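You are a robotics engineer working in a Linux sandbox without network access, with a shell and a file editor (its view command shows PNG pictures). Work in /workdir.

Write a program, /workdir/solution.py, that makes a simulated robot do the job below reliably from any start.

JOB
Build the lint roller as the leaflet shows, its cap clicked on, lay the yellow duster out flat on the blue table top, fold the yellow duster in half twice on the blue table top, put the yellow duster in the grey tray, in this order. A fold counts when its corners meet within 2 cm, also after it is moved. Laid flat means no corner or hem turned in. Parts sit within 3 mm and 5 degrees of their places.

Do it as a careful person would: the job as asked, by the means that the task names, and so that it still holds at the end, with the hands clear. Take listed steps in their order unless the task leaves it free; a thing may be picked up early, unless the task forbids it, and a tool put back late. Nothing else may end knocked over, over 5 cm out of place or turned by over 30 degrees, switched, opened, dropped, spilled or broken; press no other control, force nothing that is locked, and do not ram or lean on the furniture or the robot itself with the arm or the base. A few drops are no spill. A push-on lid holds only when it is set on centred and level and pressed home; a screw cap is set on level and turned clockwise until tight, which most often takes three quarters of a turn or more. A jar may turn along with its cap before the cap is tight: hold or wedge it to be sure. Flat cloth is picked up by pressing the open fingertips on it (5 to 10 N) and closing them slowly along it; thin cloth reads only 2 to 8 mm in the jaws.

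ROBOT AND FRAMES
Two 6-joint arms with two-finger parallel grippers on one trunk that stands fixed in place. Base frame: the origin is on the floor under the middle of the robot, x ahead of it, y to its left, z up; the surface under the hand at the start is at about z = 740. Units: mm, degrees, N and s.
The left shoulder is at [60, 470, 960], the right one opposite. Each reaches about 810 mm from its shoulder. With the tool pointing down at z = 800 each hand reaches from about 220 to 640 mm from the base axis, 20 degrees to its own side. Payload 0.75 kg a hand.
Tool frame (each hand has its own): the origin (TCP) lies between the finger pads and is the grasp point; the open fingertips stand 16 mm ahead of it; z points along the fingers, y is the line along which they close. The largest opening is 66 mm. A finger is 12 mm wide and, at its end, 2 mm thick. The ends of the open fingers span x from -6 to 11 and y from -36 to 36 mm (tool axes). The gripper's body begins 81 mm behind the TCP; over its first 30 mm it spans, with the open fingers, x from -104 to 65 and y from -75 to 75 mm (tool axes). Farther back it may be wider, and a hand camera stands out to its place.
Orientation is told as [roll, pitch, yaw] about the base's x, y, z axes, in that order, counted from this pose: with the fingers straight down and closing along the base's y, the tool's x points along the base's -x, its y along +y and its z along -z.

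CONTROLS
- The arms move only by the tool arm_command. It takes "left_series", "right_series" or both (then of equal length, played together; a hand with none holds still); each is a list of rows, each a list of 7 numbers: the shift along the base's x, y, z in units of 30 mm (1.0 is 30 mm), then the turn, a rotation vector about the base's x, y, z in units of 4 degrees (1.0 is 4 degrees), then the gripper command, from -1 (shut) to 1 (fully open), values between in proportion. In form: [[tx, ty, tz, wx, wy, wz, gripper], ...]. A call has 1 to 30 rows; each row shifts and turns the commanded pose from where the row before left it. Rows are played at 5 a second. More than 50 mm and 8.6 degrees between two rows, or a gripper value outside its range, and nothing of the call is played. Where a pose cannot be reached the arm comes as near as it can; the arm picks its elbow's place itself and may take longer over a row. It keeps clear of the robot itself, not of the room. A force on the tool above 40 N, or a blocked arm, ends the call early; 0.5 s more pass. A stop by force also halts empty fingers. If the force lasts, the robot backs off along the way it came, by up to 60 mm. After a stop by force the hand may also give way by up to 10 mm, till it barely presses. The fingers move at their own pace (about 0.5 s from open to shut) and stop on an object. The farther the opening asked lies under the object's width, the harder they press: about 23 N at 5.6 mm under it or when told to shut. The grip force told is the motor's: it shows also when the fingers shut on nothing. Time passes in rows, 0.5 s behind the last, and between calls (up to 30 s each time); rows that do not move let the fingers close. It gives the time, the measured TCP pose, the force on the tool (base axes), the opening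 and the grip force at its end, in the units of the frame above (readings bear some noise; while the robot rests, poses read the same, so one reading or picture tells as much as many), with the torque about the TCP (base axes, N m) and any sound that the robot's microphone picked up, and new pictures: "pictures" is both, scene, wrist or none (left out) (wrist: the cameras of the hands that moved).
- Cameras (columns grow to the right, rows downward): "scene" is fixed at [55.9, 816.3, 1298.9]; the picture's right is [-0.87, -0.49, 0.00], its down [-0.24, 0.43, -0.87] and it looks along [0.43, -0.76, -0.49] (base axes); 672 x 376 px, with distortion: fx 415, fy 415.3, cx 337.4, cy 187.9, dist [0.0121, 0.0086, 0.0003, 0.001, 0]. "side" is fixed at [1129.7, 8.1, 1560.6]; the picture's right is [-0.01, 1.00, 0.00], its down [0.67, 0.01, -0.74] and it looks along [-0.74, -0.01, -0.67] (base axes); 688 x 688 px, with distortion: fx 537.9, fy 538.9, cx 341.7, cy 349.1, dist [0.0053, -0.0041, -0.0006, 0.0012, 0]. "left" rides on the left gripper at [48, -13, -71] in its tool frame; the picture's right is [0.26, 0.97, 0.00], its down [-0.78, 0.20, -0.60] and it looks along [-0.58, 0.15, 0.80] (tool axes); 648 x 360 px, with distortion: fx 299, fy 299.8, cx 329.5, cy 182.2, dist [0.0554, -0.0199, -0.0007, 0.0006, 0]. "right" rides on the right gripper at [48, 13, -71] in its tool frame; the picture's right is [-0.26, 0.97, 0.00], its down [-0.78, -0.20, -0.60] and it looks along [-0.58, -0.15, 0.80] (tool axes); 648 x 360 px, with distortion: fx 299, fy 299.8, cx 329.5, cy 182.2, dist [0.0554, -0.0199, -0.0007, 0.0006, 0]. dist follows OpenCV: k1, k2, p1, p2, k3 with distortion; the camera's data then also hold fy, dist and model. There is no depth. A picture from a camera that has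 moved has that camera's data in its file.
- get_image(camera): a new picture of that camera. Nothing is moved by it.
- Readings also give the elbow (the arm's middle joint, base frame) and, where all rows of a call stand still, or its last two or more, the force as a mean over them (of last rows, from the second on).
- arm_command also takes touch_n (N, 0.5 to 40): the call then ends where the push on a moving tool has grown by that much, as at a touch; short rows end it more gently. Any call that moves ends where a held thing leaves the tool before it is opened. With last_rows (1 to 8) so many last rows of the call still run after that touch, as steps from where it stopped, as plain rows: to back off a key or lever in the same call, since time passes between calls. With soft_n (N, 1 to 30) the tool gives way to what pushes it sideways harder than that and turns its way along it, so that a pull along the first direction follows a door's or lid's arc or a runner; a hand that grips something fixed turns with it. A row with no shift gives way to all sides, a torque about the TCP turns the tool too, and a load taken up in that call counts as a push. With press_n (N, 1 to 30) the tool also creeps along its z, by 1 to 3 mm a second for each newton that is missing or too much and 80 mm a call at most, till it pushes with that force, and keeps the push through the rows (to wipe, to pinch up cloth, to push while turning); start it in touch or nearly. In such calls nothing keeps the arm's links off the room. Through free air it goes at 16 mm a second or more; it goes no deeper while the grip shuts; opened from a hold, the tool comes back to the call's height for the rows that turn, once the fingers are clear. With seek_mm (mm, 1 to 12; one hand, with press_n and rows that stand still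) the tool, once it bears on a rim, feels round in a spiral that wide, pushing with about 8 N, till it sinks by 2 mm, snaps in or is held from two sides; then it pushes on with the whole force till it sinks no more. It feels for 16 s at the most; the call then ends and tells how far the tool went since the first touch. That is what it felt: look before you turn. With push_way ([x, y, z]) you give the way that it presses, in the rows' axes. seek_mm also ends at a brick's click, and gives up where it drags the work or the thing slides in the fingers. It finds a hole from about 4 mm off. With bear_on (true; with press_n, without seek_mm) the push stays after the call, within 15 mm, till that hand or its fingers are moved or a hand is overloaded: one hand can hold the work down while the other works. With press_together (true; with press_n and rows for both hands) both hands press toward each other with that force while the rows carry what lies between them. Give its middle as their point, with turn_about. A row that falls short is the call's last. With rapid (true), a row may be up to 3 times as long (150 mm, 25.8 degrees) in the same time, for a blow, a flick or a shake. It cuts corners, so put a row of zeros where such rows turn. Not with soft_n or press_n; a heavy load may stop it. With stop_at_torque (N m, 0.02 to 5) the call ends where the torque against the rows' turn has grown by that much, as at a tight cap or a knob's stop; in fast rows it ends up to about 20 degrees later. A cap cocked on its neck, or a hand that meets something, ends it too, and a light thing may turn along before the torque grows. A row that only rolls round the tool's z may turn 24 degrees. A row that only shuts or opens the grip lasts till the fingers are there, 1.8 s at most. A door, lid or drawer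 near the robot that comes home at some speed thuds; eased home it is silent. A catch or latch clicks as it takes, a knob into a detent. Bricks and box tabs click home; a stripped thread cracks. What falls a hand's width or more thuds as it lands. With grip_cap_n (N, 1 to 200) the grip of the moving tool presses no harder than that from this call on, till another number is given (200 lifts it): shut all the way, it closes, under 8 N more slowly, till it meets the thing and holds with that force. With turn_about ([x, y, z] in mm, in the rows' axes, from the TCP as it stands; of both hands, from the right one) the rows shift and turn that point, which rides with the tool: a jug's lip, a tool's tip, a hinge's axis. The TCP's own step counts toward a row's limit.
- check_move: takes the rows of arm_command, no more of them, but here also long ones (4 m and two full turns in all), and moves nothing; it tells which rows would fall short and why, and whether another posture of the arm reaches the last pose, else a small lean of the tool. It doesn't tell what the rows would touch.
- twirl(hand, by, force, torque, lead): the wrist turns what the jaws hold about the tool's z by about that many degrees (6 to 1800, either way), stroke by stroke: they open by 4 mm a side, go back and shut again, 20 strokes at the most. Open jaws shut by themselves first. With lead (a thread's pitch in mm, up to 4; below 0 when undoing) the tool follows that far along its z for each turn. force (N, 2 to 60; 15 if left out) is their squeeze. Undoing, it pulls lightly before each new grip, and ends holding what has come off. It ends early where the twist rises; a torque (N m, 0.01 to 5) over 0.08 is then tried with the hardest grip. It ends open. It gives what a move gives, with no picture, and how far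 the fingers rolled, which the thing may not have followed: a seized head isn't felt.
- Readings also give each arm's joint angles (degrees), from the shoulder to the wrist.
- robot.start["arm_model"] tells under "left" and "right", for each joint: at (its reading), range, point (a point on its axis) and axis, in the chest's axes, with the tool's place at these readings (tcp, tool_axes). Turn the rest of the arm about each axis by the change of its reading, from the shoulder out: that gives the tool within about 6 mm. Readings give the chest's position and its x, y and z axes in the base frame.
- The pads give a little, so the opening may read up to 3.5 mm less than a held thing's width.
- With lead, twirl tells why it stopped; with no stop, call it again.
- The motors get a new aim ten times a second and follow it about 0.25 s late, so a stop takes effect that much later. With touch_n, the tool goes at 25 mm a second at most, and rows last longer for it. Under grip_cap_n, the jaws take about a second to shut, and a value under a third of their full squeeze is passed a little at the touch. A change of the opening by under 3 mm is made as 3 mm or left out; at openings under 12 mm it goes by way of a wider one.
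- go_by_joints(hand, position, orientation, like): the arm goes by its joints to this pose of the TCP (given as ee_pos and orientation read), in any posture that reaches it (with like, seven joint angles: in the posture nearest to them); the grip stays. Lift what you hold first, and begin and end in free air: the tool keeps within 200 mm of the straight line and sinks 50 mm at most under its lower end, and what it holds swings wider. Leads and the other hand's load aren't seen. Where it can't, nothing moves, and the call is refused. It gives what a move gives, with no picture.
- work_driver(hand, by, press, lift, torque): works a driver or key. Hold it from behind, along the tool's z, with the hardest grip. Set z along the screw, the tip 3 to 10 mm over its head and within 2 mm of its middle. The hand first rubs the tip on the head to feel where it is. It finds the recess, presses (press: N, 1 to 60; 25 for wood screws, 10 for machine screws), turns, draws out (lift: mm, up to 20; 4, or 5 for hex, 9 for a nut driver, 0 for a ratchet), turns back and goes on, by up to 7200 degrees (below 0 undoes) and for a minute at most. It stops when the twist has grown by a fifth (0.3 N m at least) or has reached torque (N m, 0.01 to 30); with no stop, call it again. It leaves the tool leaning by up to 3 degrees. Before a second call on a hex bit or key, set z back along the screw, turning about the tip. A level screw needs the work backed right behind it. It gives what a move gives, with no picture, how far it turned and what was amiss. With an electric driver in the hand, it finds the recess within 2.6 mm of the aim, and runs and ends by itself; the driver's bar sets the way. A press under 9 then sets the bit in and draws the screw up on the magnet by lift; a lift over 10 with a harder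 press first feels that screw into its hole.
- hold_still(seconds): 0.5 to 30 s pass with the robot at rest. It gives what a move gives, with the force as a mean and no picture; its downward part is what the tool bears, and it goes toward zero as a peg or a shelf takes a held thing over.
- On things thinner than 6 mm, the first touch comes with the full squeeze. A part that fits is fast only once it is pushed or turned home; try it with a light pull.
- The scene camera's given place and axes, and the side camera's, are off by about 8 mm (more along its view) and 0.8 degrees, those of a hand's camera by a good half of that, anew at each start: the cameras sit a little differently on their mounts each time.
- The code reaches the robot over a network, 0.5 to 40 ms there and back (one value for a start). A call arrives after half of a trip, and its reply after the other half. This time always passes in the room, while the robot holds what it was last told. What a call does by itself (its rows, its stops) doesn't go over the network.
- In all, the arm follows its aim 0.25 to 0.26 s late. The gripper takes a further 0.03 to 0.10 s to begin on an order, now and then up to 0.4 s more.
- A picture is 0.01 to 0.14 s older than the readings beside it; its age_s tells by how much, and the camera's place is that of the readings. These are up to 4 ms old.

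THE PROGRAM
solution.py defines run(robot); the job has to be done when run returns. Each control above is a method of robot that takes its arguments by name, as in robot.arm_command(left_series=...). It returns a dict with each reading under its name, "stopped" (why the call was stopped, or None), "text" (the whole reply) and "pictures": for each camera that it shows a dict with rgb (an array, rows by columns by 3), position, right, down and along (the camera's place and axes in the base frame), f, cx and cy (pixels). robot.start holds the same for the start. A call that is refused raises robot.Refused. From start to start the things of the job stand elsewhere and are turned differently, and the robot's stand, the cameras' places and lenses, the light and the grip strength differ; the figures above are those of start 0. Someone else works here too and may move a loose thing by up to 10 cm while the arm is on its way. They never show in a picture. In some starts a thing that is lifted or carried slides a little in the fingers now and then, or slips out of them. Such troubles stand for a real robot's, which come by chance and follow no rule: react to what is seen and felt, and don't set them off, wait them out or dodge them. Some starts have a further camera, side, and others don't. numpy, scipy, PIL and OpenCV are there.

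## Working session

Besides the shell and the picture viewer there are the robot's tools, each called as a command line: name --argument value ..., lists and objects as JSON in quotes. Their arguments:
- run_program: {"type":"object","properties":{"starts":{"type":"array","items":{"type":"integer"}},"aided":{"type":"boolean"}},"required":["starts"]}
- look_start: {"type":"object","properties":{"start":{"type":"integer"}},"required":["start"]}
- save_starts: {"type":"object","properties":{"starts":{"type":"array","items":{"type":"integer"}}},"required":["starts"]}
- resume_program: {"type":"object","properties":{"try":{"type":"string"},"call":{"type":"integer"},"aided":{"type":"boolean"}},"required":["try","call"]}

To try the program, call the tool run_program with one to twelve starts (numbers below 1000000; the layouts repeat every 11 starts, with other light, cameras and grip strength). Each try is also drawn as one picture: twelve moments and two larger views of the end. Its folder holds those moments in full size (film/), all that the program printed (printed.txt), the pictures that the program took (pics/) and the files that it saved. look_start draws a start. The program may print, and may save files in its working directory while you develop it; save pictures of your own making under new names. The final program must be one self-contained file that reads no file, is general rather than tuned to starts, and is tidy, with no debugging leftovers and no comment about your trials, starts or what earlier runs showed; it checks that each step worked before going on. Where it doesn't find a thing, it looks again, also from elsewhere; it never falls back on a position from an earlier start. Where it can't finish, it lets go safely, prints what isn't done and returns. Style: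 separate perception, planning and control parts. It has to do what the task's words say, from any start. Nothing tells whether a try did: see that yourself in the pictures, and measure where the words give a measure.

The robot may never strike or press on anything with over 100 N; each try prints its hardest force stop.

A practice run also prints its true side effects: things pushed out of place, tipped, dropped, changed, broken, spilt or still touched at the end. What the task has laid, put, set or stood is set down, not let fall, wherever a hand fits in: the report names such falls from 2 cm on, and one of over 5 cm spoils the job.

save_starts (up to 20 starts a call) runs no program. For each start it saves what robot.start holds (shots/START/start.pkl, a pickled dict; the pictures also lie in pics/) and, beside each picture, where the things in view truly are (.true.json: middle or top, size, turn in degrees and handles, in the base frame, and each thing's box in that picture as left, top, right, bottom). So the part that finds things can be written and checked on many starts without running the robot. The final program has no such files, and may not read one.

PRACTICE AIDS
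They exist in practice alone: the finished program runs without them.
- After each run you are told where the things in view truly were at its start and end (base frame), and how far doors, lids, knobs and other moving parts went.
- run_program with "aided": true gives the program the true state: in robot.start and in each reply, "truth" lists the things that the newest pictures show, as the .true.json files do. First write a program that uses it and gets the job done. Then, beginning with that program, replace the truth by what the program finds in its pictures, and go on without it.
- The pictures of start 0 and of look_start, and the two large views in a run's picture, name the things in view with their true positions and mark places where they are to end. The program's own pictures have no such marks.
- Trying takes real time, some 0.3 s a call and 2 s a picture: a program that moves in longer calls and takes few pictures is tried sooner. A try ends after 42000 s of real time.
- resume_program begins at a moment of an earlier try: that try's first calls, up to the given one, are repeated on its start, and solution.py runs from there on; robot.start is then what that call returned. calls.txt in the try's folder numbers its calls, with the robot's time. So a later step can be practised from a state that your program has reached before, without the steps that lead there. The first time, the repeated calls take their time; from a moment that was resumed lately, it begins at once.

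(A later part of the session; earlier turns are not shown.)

View /workdir/view/m.png

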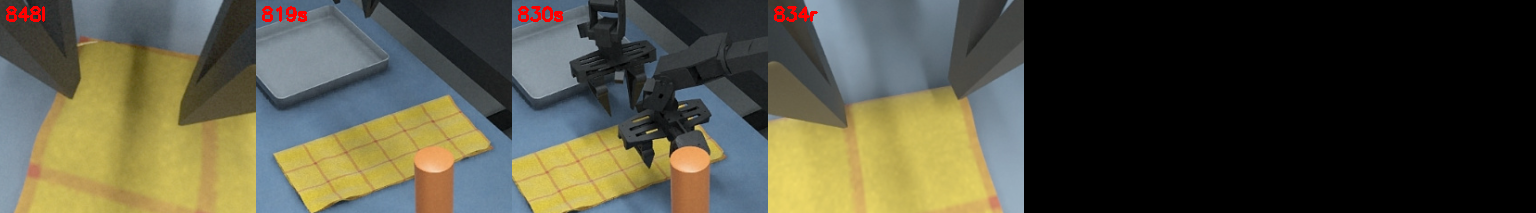

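```bash
cd /workdir; wc -l src/*.py; cat dev/x_s2.py
```

```text
   243 src/a_geometry.py
   389 src/b_vision.py
   110 src/c_scene.py
   117 src/d_cloth.py
   518 src/e_planning.py
   118 src/f_control.py
    76 src/g_survey.py
   323 src/h_roller.py
   330 src/i_duster.py
   247 src/j_folding.py
  2471 total
TAIL=5.; X0=280.
LAND2=[(-150,140),(-105,124),(-69,104),(-33,66),(-10,42),(7,26),(0,12)]
def pleat_poses(rig,line,inward):
    scene=copy(rig.scene); scene.arms={}
    for leans in line.leans():
        poses={h:tips_at(at_height(line.end(h)+(TAIL+PINCH_OPENING/2)*inward,TABLE_Z),tool_axes(line.azimuth(h),l)) for h,l in zip(HANDS,leans)}
        if all(suits(scene,rig.arms[h],poses[h]) for h in HANDS): return poses
    raise Setback('no room')
def take_end(rig,corners,margins):
    inward = unit(side_along(corners, toward(0)))
    ends = end_of(corners + draw_ahead(rig, grip_line(end_of(corners, -inward), margins), inward), -inward)
    ways = {hand: (inward, unit(line_through(ends).centre - ends[hand])) for hand in HANDS}
    plan=lambda: pleat_poses(rig, grip_line(ends, margins), inward)
    for hand in HANDS:
        rig.travel(hand, backed_off(plan()[hand], 42), opening=PINCH_OPENING)
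        ends[hand] = see_corner(rig, hand, ends[hand], ways[hand])
    level(rig, touch_down(rig, plan(), 10))
    over={}
    for hand in HANDS:
        corner = see_corner(rig, hand, ends[hand], ways[hand], **FIRM_PRESS)
        over[hand] = np.array(ways[hand]) @ (rig.tips(hand)[:2] - PINCH_OPENING / 2 * inward - corner)
    span = line_between(rig).span
    note('  overhangs',over,'span %.0f'%span); duster(rig,tag=f'pressed {rig.tips("left")}')
    gather(rig,{h:[rig.pose(h)]*12 for h in HANDS},FIRM_PRESS); check_hold(rig)
    rig.lead({h:[Pose(at_height(rig.tips(h)[:2],TABLE_Z+25),plan()[h].R)] for h in HANDS},4)
    [rig.look(h) for h in HANDS]; duster(rig,tag=f'shut {[rig.width(h) for h in HANDS]} {rig.tips("left")} {rig.tips("right")}')
    return line_between(rig)._replace(span=span),over
def carry(rig,line,over):
    way=toward(line.angle-90); back=(DRAW_BACK-line.centre[0])/way[0]
    rig.lead(line.stops(way,[(0,45),(-15,110),(back,110),(back+90,122)]),12); check_hold(rig)
    line=line._replace(span=min(line.span,line_between(rig).span-2)); checkpoint(rig,'upright2'); note(line,over); duster(rig,tag='upright')
    ends={h:line.end(h)+(back+312-PINCH_OPENING-TAIL)*way+side*over[h][1]*toward(line.angle) for h,side in SIDES.items()}
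    ov={h:np.array([-over[h][0]*KT,over[h][1]]) for h in HANDS}; seen=None
    for step in LAND2:
        if rig.tips("left")[2] > TABLE_Z + 50:
            seen = see_far_edge(rig, line, ends) or seen; ends=seen or ends
        goal = landing_line(ends, ov, line.span, GAIN)
        rig.lead(goal.stops(toward(goal.angle - 90), [step]), 8, rest=0); duster(rig,tag=f'landing {rig.tips("left")} {rig.tips("right")}')
    rig.lead(goal.stops(toward(goal.angle - 90),LAND2[-1:]),8); [rig.look(h) for h in HANDS]; gaps(rig,f'landed {rig.tips("left")} {rig.tips("right")}'); checkpoint(rig,'landed')
    rig.grip(HANDS,OPENTO,6,gradually=True); [rig.look(h) for h in HANDS]; gaps(rig,'opened')
    rig.move_all({h:rig.pose(h).shifted(60*UP) for h in HANDS},6); [rig.look(h) for h in HANDS]; park(rig); gaps(rig,'=FOLD2'); checkpoint(rig,'fold2')
    look_at_rectangle(rig,line_through(ends).centre-[70,0],(175,175),CLOTH_Z+6)
def main(rig,spy):
    V=dict(ck='082_start58/ck_turned',centre=(400,-55),GAIN=0,KT=1,OPENTO=34,LAND2=[(-105,124),(-69,104),(-33,64),(-15,38),(0,15)],margins=dict(left=26,right=24)); V.update(VARIANT); globals().update({k:v for k,v in V.items() if k.isupper()})
    restore(rig,f'/workdir/runs/{V["ck"]}.pkl'); centre=np.array(V['centre'])
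    try:
        corners = look_at_rectangle(rig, centre, (CLOTH_SIZE, CLOTH_SIZE / 2))
        line,over=take_end(rig,corners,V['margins'])
        carry(rig,line,over)
    except Setback as e: note('SETBACK',e)
```

```bash
cd /workdir; cat src/j_folding.py
```

```text
# ======================================================================================
# The job: folding the duster and putting it away
# ======================================================================================

# Carried corners come to lie this much farther than their flap is long, as one layer or two take up their slack.
FLAP_GAINS = {1: 0, 2: 4}
LANDING = [(-105, 124), (-69, 104), (-33, 64), (-15, 36), (0, 11)]


def look_at_rectangle(rig, centre, size, z=CLOTH_Z):
    """The corners of the duster, which has to lie near a place as a rectangle of a given length and width."""
    aheads = (-130, 0, 130) if size[0] > 200 else (-70, 70)
    cloth = look_over(rig, "right", [centre + [ahead, 0] for ahead in aheads], 15, z)
    corners = cloth.corners()
    errors = np.sort(sides_of(corners))[::-1] - np.repeat(size, 2)
    c=duster(rig,tag=f'RECT {size} sides {sides_of(corners)} faults {np.array(rim_faults(cloth,corners))}'); note('GAPS',np.sort(norm(c[:,None,:2]-c[None,:,:2])[np.triu_indices(4,1)]).round()) #D
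    if errors.max() > 22 or errors.min() < -18:
        raise Setback("the duster doesn't lie as it should")
    return corners


def see_corner(rig, hand, guess, ways, **options):
    """Where a hand's camera shows a corner of the duster whose sides run two given ways."""
    corner = find_corner(rig.look(hand, **options), guess, ways)
    note('  corner',hand,guess,corner) #D
    if corner is None:
        raise Setback("a corner of the duster doesn't show")
    return corner


def stance_at(rig, line, inward, layers):
    poses = plan_edge_grip(rig.scene, rig.arms, line, inward, layers)
    if poses is None:
        raise Setback("there is no room to take the duster's edge")
    return poses


def draw_ahead(rig, line, inward):
    """Slide an edge away from the robot's base until the hands can take it. Returns by how much."""
    shift = too_near_by(line) * inward
    if norm(shift) > 8:
        poses = stance_at(rig, line.shifted(DRAW_DEPTH * inward), inward, 1)
        for hand in HANDS:
            rig.travel(hand, backed_off(poses[hand], 42), opening=PINCH_OPENING)
        touch_down(rig, poses)
        rig.move_all({hand: rig.pose(hand).shifted(at_height(shift, 0)) for hand in HANDS}, 4, **PRESS)
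        rig.move_all({hand: backed_off(rig.pose(hand), 50) for hand in HANDS}, 10)
        duster(rig,tag='drawn ahead') #D
    return shift


def take_edge(rig, corners, facing, layers, margins):
    """Take the side of the duster that faces a given way at both its corners, with a flap between each hand's fingers.

    Returns the line between the hands, and for each hand the flap's length and the corner's distance to the side.
    """
    inward = unit(side_along(corners, -facing))
    ends = end_of(corners + draw_ahead(rig, grip_line(end_of(corners, -inward), margins), inward), -inward)
    ways = {hand: (inward, unit(line_through(ends).centre - ends[hand])) for hand in HANDS}

    def plan():
        return stance_at(rig, grip_line(ends, margins), inward, layers)

    for hand in HANDS:
        rig.travel(hand, backed_off(plan()[hand], 42), opening=PINCH_OPENING)
        ends[hand] = see_corner(rig, hand, ends[hand], ways[hand])
    level(rig, touch_down(rig, plan(), 10))
    overhangs = {}
    for hand in HANDS:
        corner = see_corner(rig, hand, ends[hand], ways[hand], **FIRM_PRESS)
        overhangs[hand] = np.array(ways[hand]) @ (rig.tips(hand)[:2] + PINCH_OPENING / 2 * inward - corner)
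    span = line_between(rig).span
    note('  overhangs',overhangs,'span %.0f'%span); duster(rig,tag=f'pressed {rig.tips("left")}') #D
    gather(rig, {hand: scooping(rig.pose(hand), inward, layers) for hand in HANDS}, FIRM_PRESS)
    check_hold(rig)
    rig.lead({hand: [Pose(at_height(rig.tips(hand)[:2] - 12 * inward, TABLE_Z + 7), plan()[hand].R)] for hand in HANDS}, 4)
    for hand in HANDS:
        line = find_line(rig.look(hand), rig.tips(hand)[:2], inward, np.arange(18, 54, 0.5), CLOTH_Z + 2 * layers)
        note('  =FLAP',hand,overhangs[hand][0].round(),line and round(LINE_SPACING-line),LAST[0],'w',rig.width(hand),'h',round(rig.tips(hand)[2]-740)) #D
        if line is not None:
            overhangs[hand][0] = LINE_SPACING - line
    duster(rig,tag=f'shut {rig.tips("left")} {rig.tips("right")}') #D
    return line_between(rig)._replace(span=span), overhangs


def see_far_edge(rig, line, ends):
    """Where the cameras show the ends of the edge that lies ahead of the hands, given roughly; or None."""
    way, across = toward(line.angle - 90), toward(line.angle)
    views = {hand: rig.look(hand) for hand in HANDS}
    corner = find_corner(views["left"], ends["left"], (-way, -across))
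    if corner is None:
        return None
    right = ends["right"] + corner - ends["left"]
    edge = find_edge(views["right"], right - 12 * way + 35 * across, heading(-way), CLOTH_Z + 2)
    note('  far corner',ends['left'],corner,right,edge) #D
    return {"left": corner, "right": right if edge is None else right - (12 + edge) * way}


def lay_on(rig, line, overhangs, ends, gain):
    """Bring the carried edge down on the far edge, whose ends are roughly known, and let go. Returns them as seen."""
    way, seen = toward(line.angle - 90), None
    for step in LANDING:
        if rig.tips("left")[2] > TABLE_Z + 50:
            seen = see_far_edge(rig, line, ends) or seen
            ends = seen or ends
        elif seen is None:
            raise Setback("the duster's far corner doesn't show")
        goal = landing_line(ends, overhangs, line.span, gain)
        rig.lead(goal.stops(toward(goal.angle - 90), [step]), 8, rest=0)
        duster(rig,tag=f'landing {rig.tips("left")} {rig.tips("right")}') #D
    rig.lead(goal.stops(toward(goal.angle - 90), LANDING[-1:]), 8, rest=0)
    duster(rig,tag=f'landed {rig.tips("left")} {rig.tips("right")} {goal.end("left")} {goal.end("right")}') #D
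    check_hold(rig)
    for h,side in SIDES.items(): #D
        v=rig.look(h); p=rig.tips(h)[:2]+12*way+(h=='right')*25*toward(line.angle); c=find_edge(v,p,heading(-way),CLOTH_Z+2); c=None if c is None else p-c*way; l=find_line(v,rig.tips(h)[:2],-way,np.arange(18,54,.5),CLOTH_Z+5) #D
        note('  =AT',h,'line',l,LAST[0],'short',None if c is None or l is None else round((c-rig.tips(h)[:2])@way+l-LINE_SPACING)) #D
    sweep_off(rig, HANDS, way)
    park(rig)
    return ends


def fold(rig, centre, layers):
    """Carry the near edge of the duster over onto its far edge. Returns the middle of the folded duster."""
    corners = look_at_rectangle(rig, centre, (CLOTH_SIZE, CLOTH_SIZE / layers))
    line, overhangs = take_edge(rig, corners, toward(180), layers, MARGINS[layers])
    # The duster is first drawn toward the robot, which brings its far edge within easy reach.
    way = toward(line.angle - 90)
    back = (DRAW_BACK - line.centre[0]) / way[0]
    rig.lead(line.stops(way, [(0, 45), (-15, 110), (back, 110), (back + 90, 122)]), 12)
    check_hold(rig)
    line = line._replace(span=min(line.span, line_between(rig).span - 2))
    checkpoint(rig,f'upright{layers}'); note(line,overhangs); duster(rig,tag='upright') #D
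    ends = {hand: line.end(hand) + (back + 312 - FLAPS[layers]) * way + side * overhangs[hand][1] * toward(line.angle)
            for hand, side in SIDES.items()}
    return line_through(lay_on(rig, line, overhangs, ends, FLAP_GAINS[layers])).centre - CLOTH_SIZE / 4 * way


def turn_strip(rig, centre):
    """Slide the once folded duster round on the table until it points away from the robot. Returns its middle."""
    corners = look_at_rectangle(rig, centre, (CLOTH_SIZE, CLOTH_SIZE / 2))
    plan = plan_turn(rig.scene, rig.arms, Line(corners.mean(0), heading(side_along(corners, toward(90))), CLOTH_SIZE))
    if plan is None:
        raise Setback("there is no room to turn the duster")
    centre, stops = plan
    note('turn to',centre,round(LAST[0])) #D
    poses = {hand: within_reach(rig.arms[hand], *stops[hand][0]) for hand in HANDS}
    for hand in HANDS:
        rig.travel(hand, backed_off(poses[hand], 42), opening=SHUT)
    touch_down(rig, poses)
    rig.lead({hand: stops[hand][1:] for hand in HANDS}, 6, rest=0, **PRESS)
    duster(rig,tag='turned') #D
    unload(rig, HANDS, PRESS)
    bring_to_height(rig, HANDS, 45)
    park(rig, HANDS[::-1])
    return centre


def sweep_off(rig, hands, way):
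    """Let go of standing flaps, and stroke them flat along a way."""
    rig.move_all({hand: rig.pose(hand).shifted(at_height(8 * way, 0)) for hand in hands}, 2.7, rest=0, opening=14, gradually=True)
    [rig.look(h) for h in hands] #D
    for shift, pace in ((at_height(SWEEP * way, 0), 4), (60 * UP, 10)):
        rig.lead({hand: [Pose(rig.tips(hand) + shift, rig.pose(hand).R)] for hand in hands}, pace, rest=0)
        [rig.look(h) for h in hands]; note('  swept',[rig.tips(h) for h in hands]) #D


def put_in_tray(rig, centre):
    """Take the folded duster by the fold that faces the tray, and draw it in over the tray's wall."""
    locate_tray(rig)
    tray = rig.scene.tray
    way = -tray.R[:2, 1]
    for _ in range(4):
        corners = look_at_rectangle(rig, centre, (CLOTH_SIZE / 2,) * 2, CLOTH_Z + 6)
        inward = unit(side_along(corners, -way))
        pose = edge_stance(corners[np.argsort(corners @ inward)[:2]].mean(0), inward, 4, heading(inward) - 90, 0)
        if not suits(rig.scene, rig.arms["right"], pose):
            raise Setback("there is no room to take the folded duster")
        rig.travel("right", pose.shifted(50 * UP), opening=PINCH_OPENING)
        touch_down(rig, {"right": pose}, 16)
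        rig.look('right',**PRESS) #D
        gather(rig, {"right": scooping(rig.pose("right"), inward, 4)})
        rig.look('right'); gaps(rig,f'scooped {rig.width("right")}') #D
        if 2.5 < rig.width("right") < 9:
            break
        sweep_off(rig, ["right"], -inward)
    else:
        raise Setback("the folded duster can't be picked up")
    first, last = rig.tips("right")[:2], tray.p[:2] + (CLOTH_SIZE / 4 - FLAPS[4] + 5) * way
    rig.lead({"right": [stop(*place, TABLE_Z + height, heading(way) + 90) for place, height in (
        (first + 15 * way, 35), (first + 45 * way, 58), (last - 110 * way, 58), (last - 60 * way, 45), (last, 26))]}, 10)
    check_hold(rig, ["right"])
    gaps(rig,'in') #D
    sweep_off(rig, ["right"], way)
    corners = look_at_rectangle(rig, tray.p[:2], (CLOTH_SIZE / 2,) * 2, TRAY_FLOOR + 8)
    note('INTRAY',corners-tray.p[:2]) #D
    if not rig.scene.in_tray(corners, 0):
        raise Setback("the duster doesn't lie within the tray")


# ======================================================================================
# The job as a whole
# ======================================================================================

STEPS = ("build the lint roller", "lay the duster out flat", "fold the duster twice", "put the duster in the tray")


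def do_job(rig):
    """Does the job, and yields from time to time how many of its steps stand done."""
    survey(rig)
    checkpoint(rig,'survey') #D
    build_roller(rig)
    for _ in range(8):
        yield 1
        try:
            budget() #D
            locate_tray(rig)
            centre = Spreading(rig).run()
            checkpoint(rig,'flat'); note(centre) #D
            yield 2
            centre = fold(rig, centre, 1)
            checkpoint(rig,'fold1'); note(centre) #D
            centre = turn_strip(rig, centre)
            checkpoint(rig,'turned'); note(centre) #D
            centre = fold(rig, centre, 2)
            checkpoint(rig,'fold2'); note(centre) #D
            yield 3
            put_in_tray(rig, centre)
            yield 4
            return
        except Setback as setback:
            print(f"Spreading the duster anew: {setback}.")
            clear_hands(rig)
    raise Failure("the duster keeps going astray")


def run(robot):
    rig, done = Rig(robot), 0
    try:
        for done in do_job(rig):
            continue
    except (Failure, Setback, robot.Refused) as reason:
        print(f"Giving up: {reason}. Not done: {'; '.join(STEPS[done:])}.")
    if rig.held[BUILDER] is not None:
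        let_go(rig)
    clear_hands(rig)
```

```bash
cd /workdir; cat src/i_duster.py
```

```text
# ======================================================================================
# The job: handling the duster
# ======================================================================================

PRESS = {"press_n": 8, "push_way": [0.0, 0.0, -1.0]}
FIRM_PRESS = {**PRESS, "press_n": 14}
# While they press, the fingertips creep away from the shoulder by about this much for each newton.
CREEP = 0.55
# Once they slide, they creep by this share of that again.
SLIDING_CREEP = 0.7
# What the jaws read on a pleat lies below this for one layer of cloth, and above it for two.
ONE_LAYER = 3.1


def stop(x, y, z, azimuth=0.0, lean=0.0):
    return Pose(np.array([x, y, z], float), tool_axes(azimuth, lean))


def gaze(rig, hand, targets, distance, azimuth):
    """Views of those points of the table that the hand can look at."""
    views = []
    for target in targets:
        pose = plan_gaze(rig.scene, rig.arms[hand], target, distance, azimuth)
        if pose is None: note('no gaze',hand,target) #D
        if pose is not None:
            rig.travel(hand, pose, opening=OPEN)
            views.append(rig.look(hand))
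            views[-1].mask(rig.scene.blocks())
    return views


def look_over(rig, hand, targets, azimuth, z=CLOTH_Z):
    """The duster's silhouette, from views of the targets or else of the whole table."""
    views = gaze(rig, hand, targets, 400, azimuth)
    cloth = Silhouette(views, *CLOTH_AREA, 2.0, z)
    if cloth.area < 3000:
        views += gaze(rig, hand, [(x, -SIDES[hand] * y) for y in (0, 350) for x in (260, 400, 540)], 400, azimuth)
        cloth = Silhouette(views, *CLOTH_AREA, 2.0, z)
    show(cloth,'over') #D
    if cloth.area < 3000:
        raise Setback("the duster isn't in sight")
    return cloth


def holds_cloth(rig, hand):
    return rig.openings[hand] == SHUT and rig.width(hand) > 0.5


def check_hold(rig, hands=HANDS):
    if not all(holds_cloth(rig, hand) for hand in hands):
        note('LOST',[rig.width(h) for h in hands]) #D
        raise Setback("the duster has slipped out of the fingers")


def line_between(rig):
    return line_through({hand: rig.tips(hand) for hand in HANDS})


def creep(rig, hand, press):
    """How far a press on the table drives a hand's fingertips away from its shoulder."""
    return at_height(CREEP * press["press_n"] * toward(rig.arms[hand].outward(rig.tips(hand))), 0)


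def touch_down(rig, poses, rise=8):
    """Bring the fingertips from just above down on the cloth; from the given rise on, they feel their way.

    Returns the places over which they began to feel.
    """
    poses = {hand: pose.shifted(rise * UP - creep(rig, hand, PRESS) / 2) for hand, pose in poses.items()}
    for more in (16, 4):
        rig.move_all({hand: pose.shifted(more * UP) for hand, pose in poses.items()}, 8, rest=0)
    for hand, pose in poses.items():
        rig.settle(hand, pose, 1.5, 3)
    places = {hand: rig.tips(hand) for hand in poses}
    rig.grip(poses, None, 8 + rise // 4, grip_cap_n=200, **PRESS)
    return places


def rolled(pose, by):
    """A pose turned about the level line that runs between its fingertips."""
    return tips_at(pose.to_world(TIPS), rot(by * unit(np.cross(pose.R[:, 1], UP))) @ pose.R)


def level(rig, places):
    """Press firmly at given places, and roll the hands until both their fingertips bear.

    A fingertip that only touches moves just the top layer.
    """
    rig.play({hand: [rig.pose(hand).shifted(creep(rig, hand, PRESS) - creep(rig, hand, FIRM_PRESS))] for hand in places},
             4, **FIRM_PRESS)
    steps = dict.fromkeys(places, 0.0)
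    log={h:[] for h in places} #D
    for _ in range(10):
        paths = {}
        for hand, place in places.items():
            torque, last = rig.torque(hand) @ unit(np.cross(rig.pose(hand).R[:, 1], UP)), steps[hand]
            miss, roll = at_height(place - rig.tips(hand), 0), 0.0
            log[hand].append(f'{np.degrees(np.arcsin(rig.pose(hand).R[2,1])):.1f}:{torque*100:.0f}:{norm(miss):.0f}') #D
            if abs(torque) > (0.14 if abs(last) != 0.2 else 0.25):
                roll = steps[hand] = np.sign(torque) * (max(abs(last) / 2, 0.2) if last * torque < 0 else abs(last) or 0.8)
            if roll or norm(miss) > 3:
                paths[hand] = [rolled(rig.pose(hand), roll).shifted(0.7 * miss * (norm(miss) > 2))]
        if not paths:
            break
        rig.play(dict.fromkeys(places, []) | paths, 2, **FIRM_PRESS)
    for h,l in log.items(): note('level',h,' '.join(l)) #D


def gather(rig, paths, press=PRESS):
    """Close the pressing fingertips along the cloth while the hands follow their paths, and take the press off them."""
    paths = {hand: [pose.shifted(-min(k / 6, 1) * SLIDING_CREEP * creep(rig, hand, press)) for k, pose in enumerate(path, 1)]
             for hand, path in paths.items()}
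    stopped = rig.play(paths, 0, SHUT, gradually=True, **press)
    rig.grip(paths, SHUT, 4 if stopped else 2)
    note('  gathered',[rig.width(h) for h in paths],[rig.tips(h) for h in paths]) #D
    unload(rig, paths, press)


def unload(rig, hands, press):
    """Raise pressing fingertips just off the table, without letting them slide as the arms relax."""
    places = {hand: rig.tips(hand) for hand in hands}
    for _ in range(4):
        rig.move_all({hand: rig.pose(hand).shifted(at_height(places[hand] - rig.tips(hand), 6) + creep(rig, hand, press) / 4)
                      for hand in hands}, rest=0)


def pinch(rig, hand, pose):
    """Pinch up a pleat of cloth. Returns whether the fingers hold it."""
    rig.travel(hand, pose.shifted(45 * UP), opening=PINCH_OPENING)
    touch_down(rig, {hand: pose})
    a=rig.pose(hand); f=rig.force(hand)[2] #D
    gather(rig, {hand: [rig.pose(hand)] * 12})
    note('pinch',hand,pose.to_world(TIPS)[:2],'az',round(wrap(heading(pose.R[:,1])-90)),'lean',round(lean_of(pose)),a.p-pose.p,'F',f,'w',rig.width(hand)) #D
    return holds_cloth(rig, hand)


def take_tip(rig, hand, tip, way, azimuths=None):
    """Look closely at a tip of the duster that points a given way, and pinch it."""
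    arm = rig.arms[hand]
    outward = arm.outward(tip)
    for attempt in range(3):
        targets = [tip - 20 * way + ahead * toward(outward) for ahead in (-35, 35)]
        near = Silhouette(gaze(rig, hand, targets, 240, outward), tip - 120, tip + 120, 1.0)
        rim = near.rim[near.sure & (norm(near.rim - tip) < 60)]
        if not len(rim):
            show(near,'nothing') #D
            break
        tip = rim[(rim @ way).argmax()]
        pose = plan_pinch(rig.scene, arm, near, tip - 10 * attempt * way,
                          outward + np.arange(-110, 111, 10) if azimuths is None else azimuths)
        show(near,'near',[tip]+([] if pose is None else [pose.to_world(TIPS+[0,y,0])[:2] for y in (-23,23)])) #D
        if pose is None:
            break
        if pinch(rig, hand, pose):
            return
    note('take_tip failed',hand) #D
    raise Setback("a tip of the duster can't be pinched")


def release(rig, hands, opening=PINCH_OPENING):
    """Open the fingers slowly and draw them off the cloth."""
    rig.grip(hands, opening, 1 + int(opening / 6.5), gradually=True)
    rig.move_all({hand: backed_off(rig.pose(hand), 80) for hand in hands}, 12)


def bring_to_height(rig, hands, height):
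    rig.lead({hand: [Pose(at_height(rig.tips(hand), TABLE_Z + height), rig.pose(hand).R)] for hand in hands}, 15)


def clear_hands(rig):
    """Set down what the hands still hold of the duster, and take them out of the way."""
    holding_hands = [hand for hand in HANDS if holds_cloth(rig, hand)]
    if holding_hands:
        bring_to_height(rig, holding_hands, 45)
        release(rig, holding_hands)
    park(rig, sorted(HANDS, key=lambda hand: -rig.tips(hand)[2]))


def tauten(rig, most):
    """Move the hands apart until the cloth pulls at them. Returns the span at which it is just straight."""
    pulls = []
    while line_between(rig).span < most:
        along = at_height(toward(line_between(rig).angle), 0)
        rig.play({hand: [rig.pose(hand).shifted(4 * side * along)] for hand, side in SIDES.items()}, 0)
        check_hold(rig)
        pulls.append((rig.force("right") - rig.force("left")) @ along / 2)
        if len(pulls) > 2 and pulls[-1] > min(pulls[1:]) + 3 or len(pulls) > 60:
            break
    note('  pulls',round(line_between(rig).span),np.array(pulls[-12:])) #D
    return line_between(rig).span - 6


# ======================================================================================
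# The job: spreading the duster
# ======================================================================================

class Spreading:
    """Brings the duster from a heap to lie flat.

    The tail of a cloth that was hung up and then drawn out along the table is one of its corners,
    and the hem across from one that is held straight hangs free. So each grip leads to a better one.
    """

    def __init__(self, rig):
        self.rig = rig
        self.near, self.middle = plan_ground(rig.scene)
        self.by_hem = False

    def both(self, *places):
        """Lead both hands through places: how far from the near side, at which height, how far apart."""
        def stop_for(side, x, z, span):
            turn, lean = (90, leans_apart(span)[0]) if self.by_hem else (25, 0)
            return stop(self.near + x, self.middle + side * span / 2, TABLE_Z + z, -side * turn, lean)

        places = np.vstack([places[:1]] + [np.linspace(a, b, 4)[1:] for a, b in zip(places, places[1:])])
        stops = {hand: [stop_for(side, *place) for place in places] for hand, side in SIDES.items()}
        stops["left"] = [given_room(self.rig.scene, self.rig.arms["left"], place, np.array([0, -1, 0]))
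                         for place in stops["left"]]
        self.rig.lead(stops)
        check_hold(self.rig)

    def hang_up(self):
        """Lift the duster clear of the table and straighten it between the hands. Returns their span."""
        rig, span = self.rig, np.clip(line_between(self.rig).span - 15, 210, 290 if self.by_hem else 230)
        bring_to_height(rig, HANDS, 140)
        self.both((150, 280, span), (150, 390, span))
        span=tauten(rig, 375); duster(rig,tag=f'taut {span:.0f}'); return span #D
        return tauten(rig, 375)

    def look(self, *aheads):
        return look_over(self.rig, "right", [(self.near + ahead, self.middle - 20) for ahead in aheads], 15)

    def take_heap(self):
        """Take the duster by the right hand at the first of its tips that can be pinched."""
        for turn in (0, 60, -60, 130, -130):
            heap = self.look(70, 210, 350)
            way = toward(self.rig.arms["right"].outward(heap.centre()) + 180 + turn)
            try:
                return take_tip(self.rig, "right", heap.tip(way), way)
            except Setback:
                continue
        raise Setback("the duster can't be picked up")

    def draw_out(self):
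        """Draw the duster out to the right by the right hand, and give its tail to the left hand."""
        rig, x, y = self.rig, self.near + 110, max(self.middle, -90)
        bring_to_height(rig, ["right"], 210)
        rig.lead({"right": [stop(x, y, 1130, 50), stop(x, y + 90, 1240, 55)]}, 35, rest=4)
        duster(rig,tag='hang') #D
        rig.lead({"right": [stop(x, y + 150, 1205, 55), stop(x, y + 60, 1060, 50), stop(x, y - 100, 920, 45),
                            stop(x, y - 270, 830, 45)]})
        duster(rig,tag='drawn') #D
        check_hold(rig, ["right"])
        strip = look_over(rig, "left", [(x, y + 160), (x, y + 20)], -80)
        hold = rig.tips("right")[:2]
        tail = strip.rim[norm(strip.rim - hold).argmax()]
        take_tip(rig, "left", tail, unit(tail - hold))

    def take_tail(self, span):
        """Draw the duster out toward the robot and give its tail to the right hand."""
        slack = np.clip(span - 60, 220, 280)
        self.both((350, 375, span), (320, 290, span), (195, 135, span), (90, 60, slack), (34, 18, slack))
        duster(self.rig,tag='toward') #D
        release(self.rig, ["right"])
        take_tip(self.rig, "right", self.look(170, 310).tip(toward(-10)), toward(-10))
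        self.by_hem = False

    def lay_free_hem(self, span):
        """Lay the lower part of the duster out on the near side, and let go of it."""
        self.both((-5, 355, span), (10, 335, span), (110, 295, span), (190, 262, span), (290, 165, span),
                  (280, 100, 250), (260, 22, 250))
        duster(self.rig,tag='away') #D
        release(self.rig, HANDS)
        park(self.rig, ["left"])

    def take_hem(self, cloth):
        """Take the duster's two near corners."""
        tips = {hand: cloth.tip(toward(180 - 45 * side)) for hand, side in SIDES.items()}
        line = line_through(tips)
        note('hem',*tips.values(),round(line.span)) #D
        if line.span < 200:
            raise Setback("the duster's hem doesn't lie open")
        for hand in HANDS[::-1]:
            take_tip(self.rig, hand, tips[hand], toward(line.angle + 90 - 45 * SIDES[hand]),
                     line.inward(hand) + (np.arange(-30, 31, 10) if line.span < 300 else np.zeros(1)))
        self.by_hem = True

    def lay_flat(self, span):
        """Lay the duster out toward the robot, and smooth the pleats out of the corners that were held."""
        rig = self.rig
        self.both((400, 345, span), (392, 322, span), (340, 285, span), (215, 140, span), (120, 58, span), (56, 14, span))
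        duster(rig,tag='laid') #D
        rig.grip(HANDS, SHUT, 8, **PRESS)
        rig.move_all({hand: rig.pose(hand).shifted([-PINCH_OPENING / 2 - 2, 0, 0]) for hand in HANDS}, 2.5,
                     rest=0, opening=PINCH_OPENING + 4, gradually=True, **PRESS)
        rig.move_all({hand: rig.pose(hand).shifted(80 * UP) for hand in HANDS}, 10)
        park(rig, ["left"])

    def is_flat(self, cloth):
        corners = cloth.corners()
        cut, stray = rim_faults(cloth, corners)
        duster(self.rig,tag=f'FLAT? sides {sides_of(corners)} cut {cut:.1f} stray {stray:.1f} area {cloth.area/350**2:.3f}') #D
        return np.abs(sides_of(corners) - CLOTH_SIZE - 3).max() < 13 and cut < 12 and stray < 9

    def run(self):
        """Returns the middle of the flat duster."""
        self.take_heap()
        self.draw_out()
        self.take_tail(self.hang_up())
        fresh = False
        for _ in range(9):
            span = self.hang_up()
            budget() #D
            if span > 355:
                self.take_tail(span)
                fresh = False
            elif fresh and span > 312 and max(map(self.rig.width, HANDS)) < ONE_LAYER + 0.6:
                self.lay_flat(span)
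                cloth = self.look(40, 175, 310)
                if self.is_flat(cloth):
                    return cloth.centre()
                self.take_hem(cloth)
                fresh = False
            else:
                self.lay_free_hem(span)
                self.take_hem(self.look(80, 210))
                fresh = True
        raise Setback("the duster doesn't come to lie flat")
```

```bash
cd /workdir; cat src/d_cloth.py; cat src/f_control.py; cat dev/cl.py
```

```text
# ======================================================================================
# Perception: the duster
# ======================================================================================

CLOTH_SIZE = 350.0
CLOTH_Z = TABLE_Z + 1.5
CLOTH_AREA = (150, -660), (790, 440)
# Red lines divide the duster into six strips each way.
LINE_SPACING = CLOTH_SIZE / 6


class Silhouette:
    """Where the views show the duster over the table; what any of them shows bare is left out."""

    def __init__(self, views, low, high, pitch, z=CLOTH_Z):
        grid = level_grid(low, high, z, pitch)
        self.low, self.pitch = grid[0, 0, :2], pitch
        cloth, bare = np.zeros((2, *grid.shape[:2]), np.float32)
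        for view in views:
            pixels, yellow = view.project(grid), view.colours["yellow"]
            cloth = np.maximum(cloth, view.sample(yellow * view.free, pixels))
            bare = np.maximum(bare, view.sample((1 - yellow) * view.free * np.maximum(
                view.colours["table"], view.colours["lit"]), pixels))
        mask = cv2.morphologyEx(((cloth > 0.5) & (bare < 0.5)).astype(np.uint8), cv2.MORPH_OPEN, np.ones((2, 2)))
        contours = cv2.findContours(mask, cv2.RETR_EXTERNAL, cv2.CHAIN_APPROX_NONE)[0]
        contour = max(contours, key=cv2.contourArea, default=np.zeros((1, 1, 2), np.int32))
        self.mask = cv2.drawContours(np.zeros_like(mask), [contour], 0, 1, -1)
        self.depth = pitch * (cv2.distanceTransform(self.mask, cv2.DIST_L2, 5) - 0.5)
        self.area = pitch ** 2 * cv2.contourArea(contour)
        columns, rows = contour[:, 0].T
        self.rim = grid[rows, columns, :2]
        # Where the rim has no bare table next to it, the duster may go on out of sight.
        size = 2 * int(np.ceil(5 / pitch)) + 1
        self.sure = cv2.dilate(bare, np.ones((size, size), np.uint8))[rows, columns] > 0.5
        self.views,self.grid=views,grid #D

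    def inside(self, points):
        """How far the points lie within the rim."""
        cells = ((points - self.low) / self.pitch).astype(np.float32).reshape(len(points), -1, 2)
        return cv2.remap(self.depth, cells[..., 1], cells[..., 0], cv2.INTER_LINEAR).reshape(points.shape[:-1])

    def centre(self):
        return self.low + self.pitch * np.argwhere(self.mask).mean(0)

    def tip(self, way):
        """The point of the rim that lies farthest along a direction."""
        return self.rim[(self.rim @ way).argmax()]

    def corners(self):
        """The corners, counterclockwise, of the four straight lines that fit the rim best."""
        corners = cv2.boxPoints(cv2.minAreaRect(self.rim.astype(np.float32))).astype(float)
        corners = corners[np.argsort([heading(corner - corners.mean(0)) for corner in corners])]
        for reach in (25, 10, 5):
            lines = []
            for a, b in zip(corners, np.roll(corners, -1, 0)):
                share = (self.rim - a) @ (b - a) / norm(b - a) ** 2
                points = self.rim[self.sure & (distance_to_segment(self.rim, a, b) < reach) & (np.abs(share - 0.5) < 0.46)]
                points = points if len(points) > 10 else np.array([a, b])
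                dx, dy, x, y = cv2.fitLine(points.astype(np.float32), cv2.DIST_HUBER, 1.0, 0.01, 0.01).ravel()
                lines.append([dy, -dx, dx * y - dy * x])
            meets = np.cross(np.roll(lines, 1, 0), lines)
            if np.abs(meets[:, 2]).min() < 0.5:
                break
            corners = meets[:, :2] / meets[:, 2:]
        return corners


def sides_of(corners):
    return norm(np.roll(corners, -1, 0) - corners)


def rim_faults(silhouette, corners):
    """How far the worst corner is cut off, and how far the rim strays from the sides between the corners."""
    rim = silhouette.rim[silhouette.sure]
    stray = np.min([distance_to_segment(rim, a, b) for a, b in zip(corners, np.roll(corners, -1, 0))], 0)
    return max(norm(rim - corner).min() for corner in corners), np.percentile(stray, 99)


def side_along(corners, direction):
    """The side of a rectangle, as a vector, that points most nearly in a direction."""
    return max(np.roll(corners, -1, 0) - corners, key=lambda side: unit(side) @ direction)


def cloth_pixels(view, place, azimuth, alongs, acrosses, z):
    """The pixels of a grid on the cloth round a place: rows along the azimuth, columns across it."""
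    points = place + alongs[:, None, None] * toward(azimuth) + acrosses[:, None] * toward(azimuth + 90)
    return view.project(np.insert(points, 2, z, 2))


def find_edge(view, place, azimuth, z):
    """How far from a place, along the azimuth, the duster begins; None if that doesn't show."""
    alongs = np.arange(-45, 20, 0.5)
    pixels = cloth_pixels(view, place, azimuth, alongs, np.arange(-12.0, 13), z)
    steps = view.sample((2 * view.colours["yellow"] - 1) * view.free, pixels).mean(1)
    edge = np.cumsum(steps).argmin()
    return alongs[edge] if steps[:edge].sum() < -5 and steps[edge:].sum() > 10 else None


def find_corner(view, guess, ways, z=CLOTH_Z + 2):
    """The duster's corner near a guessed place, from which its sides run two given ways; None if it doesn't show."""
    edges = [find_edge(view, guess + 12 * a + 16 * b, heading(a), z) for a, b in (ways, ways[::-1])]
    return None if None in edges else guess + sum((12 + edge) * way for edge, way in zip(edges, ways))


def find_line(view, place, way, alongs, z=CLOTH_Z):
    """At which of some distances from a place a red line crosses a given way on the duster; None if none shows."""
    redness = np.log((view.smooth[..., 0] + 8) / (view.smooth[..., 1] + 8))
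    pixels = [np.hstack([cloth_pixels(view, place, heading(way), alongs + side + more, np.arange(-24.0, 25, 1 + more // 50), z)
                         for more in (0, LINE_SPACING)]) for side in (0, -5, 5)]
    here, *beside = (view.sample(redness, p) for p in pixels)
    weight = np.min([view.sample(view.colours["yellow"] * view.free, p) for p in pixels], 0)
    ridge = (here - 0.25 * np.min(beside, 0) - 0.75 * np.max(beside, 0)) * weight
    strength = np.convolve(ridge.sum(1) / np.maximum(weight.sum(1), 10), np.ones(5) / 5, "same")
    LAST[0]=round(strength.max(),3) #D
    return alongs[strength.argmax()] if strength.max() > 0.02 else None


# ======================================================================================
# Control
# ======================================================================================

class Rig:
    """Moves the hands to true poses and takes their pictures.

    Every move starts from where the tool is read to be, so the joints' lag never adds up.
    """

    # How far the command of each joint must turn back before friction lets the joint follow.
    DEAD_BAND = np.array([0.6, 0.9, 0.9, 0.1, 0.1, 0.1])

    def __init__(self, robot):
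        self.robot, self.reply = robot, robot.start
        self.arms = {hand: Arm(hand) for hand in HANDS}
        self.openings = {hand: OPEN if self.width(hand) > 60 else SHUT for hand in HANDS}
        self.ways = {hand: np.zeros(6) for hand in HANDS}
        self.held = dict.fromkeys(HANDS)
        self.heard = []
        self.scene = Scene()

    def pose(self, hand):
        return self.arms[hand].corrected(*self.arms[hand].reading(self.reply))

    def tips(self, hand):
        return self.pose(hand).to_world(TIPS)

    def width(self, hand):
        return self.reply[hand + "_grip_width"]

    def force(self, hand):
        return np.array(self.reply.get(hand + "_mean force", self.reply[hand + "_force"]))

    def torque(self, hand):
        return np.array(self.reply[hand + "_ft_torque"])

    def _rows(self, hand, path, count, opening, gradually):
        arm = self.arms[hand]
        angles = [arm.joints(pose) - arm.offsets for pose in [self.pose(hand)] + list(path)]
        told, first_ways, turning = [arm.pose(angles[0])], self.ways[hand], angles[0]
        for q in angles[1:]:
            moved = np.abs(q - turning) > 0.04
            self.ways[hand] = np.where(moved, np.sign(q - turning), self.ways[hand])
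            turning = np.where(moved, q, turning)
            told.append(arm.pose(q + (self.ways[hand] - first_ways) * self.DEAD_BAND / 2))
        told += told[-1:] * (count - len(path))
        last = self.openings[hand] = self.openings[hand] if opening is None else opening
        first = self.width(hand) if gradually else last
        return np.array([np.r_[(b.p - a.p) / 30, rotvec(b.R @ a.R.T) / 4, width / 33 - 1]
                         for a, b, width in zip(told, told[1:], np.linspace(first, last, count))])

    def play(self, paths, rest=1, opening=None, gradually=False, **options):
        """Lead the hands along their paths, one pose a row. Returns why it was stopped, if it was.

        The fingers go to the opening at once, or gradually over all the rows.
        """
        count = max(map(len, paths.values())) + rest
        rows = {hand: self._rows(hand, path, count, opening, gradually) for hand, path in paths.items()}
        # Rows that are longer than the robot takes are split.
        parts = 1 + int(max(max(norm(r[:, :3]).max() / 1.62, norm(r[:, 3:6]).max() / 2.1) for r in rows.values()))
        rows = {hand: np.repeat(r / np.r_[[parts] * 6, 1], parts, 0).tolist() for hand, r in rows.items()}
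        for first in range(0, count * parts, 30):
            series = {hand + "_series": r[first:first + 30] for hand, r in rows.items()}
            self.reply = self.robot.arm_command(**series, **options)
            self.heard.append(str(self.reply.get("heard", "")))
            if self.reply["stopped"]:
                break
        self.scene.arms = {hand: arm.capsules(self.pose(hand)) for hand, arm in self.arms.items()}
        return self.reply["stopped"]

    def move_all(self, goals, pace=40.0, **options):
        return self.play({hand: straight(self.pose(hand), goal, pace) for hand, goal in goals.items()}, **options)

    def move(self, hand, goal, pace=40.0, **options):
        return self.move_all({hand: goal}, pace, **options)

    def shift(self, hand, by, **options):
        return self.move(hand, self.pose(hand).shifted(by), **options)

    def grip(self, hands, opening, rest=2, **options):
        return self.play(dict.fromkeys(hands, []), rest, opening, **options)

    def travel(self, hand, goal, **options):
        """Go to a pose that may be far off, clear of the things on the table. Returns why it was stopped, if it was."""
        arm, held = self.arms[hand], self.held[hand]
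        points = hand_points(arm, self.width(hand), held)
        for _ in range(3):
            path = plan_route(self.scene, arm, self.pose(hand), goal, points, 28.0 if held else 38.0)
            stopped = self.play({hand: path}, **options)
            if stopped or norm(self.pose(hand).p - goal.p) < 35:
                break
            note('travel short',hand,self.pose(hand).p,goal.p) #D
        return stopped

    def lead(self, stops, pace=25.0, **options):
        """Lead the tips of one or both hands in step through their stops."""
        paths = plan_lead(self.arms, {hand: self.pose(hand) for hand in stops}, stops, pace)
        r=self.play(paths, **options) #D
        for h in stops: #D
            if norm(self.tips(h)-stops[h][-1].p)>22: note('SHORT',h,self.tips(h),stops[h][-1].p) #D
        return r #D
        return self.play(paths, **options)

    def settle(self, hand, goal, within=1.0, tries=8):
        """Take up the joints' friction until the tool is at the goal."""
        for _ in range(tries):
            step = self.pose(hand).step_to(goal)
            if norm(step[:3]) < within and norm(step[3:]) < within:
                return
            self.move(hand, goal, rest=0)

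    def look(self, hand, **options):
        """A picture of the hand's camera, once the arm is at rest."""
        self.play({hand: []}, pictures="wrist", **options)
        return View(self.arms[hand], self.reply["pictures"][hand], self.reply)


def duster(rig,cam='side',tag=''):
    rig.robot.get_image(camera='side' if 'side' in rig.robot.start['pictures'] else 'scene'); t=SPY[0].truth.get('duster')
    if t is None: note(tag); return np.zeros((4,3))
    note(tag,[[int(x) for x in c] for c in t['own_corners']],'open',t['lies_open'],'top',t['top_z'],{k:v for k,v in t.items() if k not in('name','centre','corners','top_z','own_corners','lies_open')} or '')
    return np.array(t['own_corners'])
def START(): return int(os.getcwd().split('start')[-1])
def show(sil,tag,marks=(),corners=True):
    im=np.zeros((*sil.mask.shape,3),np.float32); w=np.zeros(sil.mask.shape,np.float32)
    for v in sil.views:
        px=v.project(sil.grid); ray=unit(sil.grid-v.camera.p); k=v.sample(v.free.astype(np.float32),px)*ray[...,2]**2
        better=k>w; im[better]=v.sample(v.smooth,px)[better]; w=np.maximum(w,k)
    s=2 if sil.pitch>=1 else 1
    im=cv2.resize((255*(im/255)**0.8).astype(np.uint8),None,fx=s,fy=s,interpolation=cv2.INTER_CUBIC); f=lambda p:tuple(int(round(u)) for u in ((np.asarray(p)[:2]-sil.low)/sil.pitch+.5)[::-1]*s)
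    for p,k in zip(sil.rim[::3],sil.sure[::3]): im[f(p)[::-1][0]%im.shape[0],f(p)[::-1][1]%im.shape[1]]=(0,0,255) if k else (255,0,255)
    for p in marks: cv2.circle(im,f(p),3,(255,0,0),-1)
    if corners and 'duster' in SPY[0].truth:
        for p in SPY[0].truth['duster']['own_corners']: cv2.circle(im,f(p),5,(0,255,0),1)
    if sil.pitch>1.5 and sil.area>0:
        c=f(sil.centre()); im=cv2.getRectSubPix(im,(520,520),c)
    cv2.imwrite(f'sil_{SPY[0].n:03d}_{tag}.png',im[::-1,::-1,::-1])
def RUN(): return int(os.getcwd().split('/')[-1].split('_')[0])
def own(rig):
    rig.robot.get_image(camera='side'); return np.array(SPY[0].truth['duster']['own_corners'])[:,:2]
LIMIT=4200
def budget():
    if time.time()-SPY[0].t0>LIMIT: raise Failure('dev time limit')
def gaps(rig,tag):
    c=duster(rig,tag=tag); note('GAPS',np.sort(norm(c[:,None,:2]-c[None,:,:2])[np.triu_indices(4,1)]).round(),'rel',(c-c.mean(0)).round().astype(int).tolist()); return c
```

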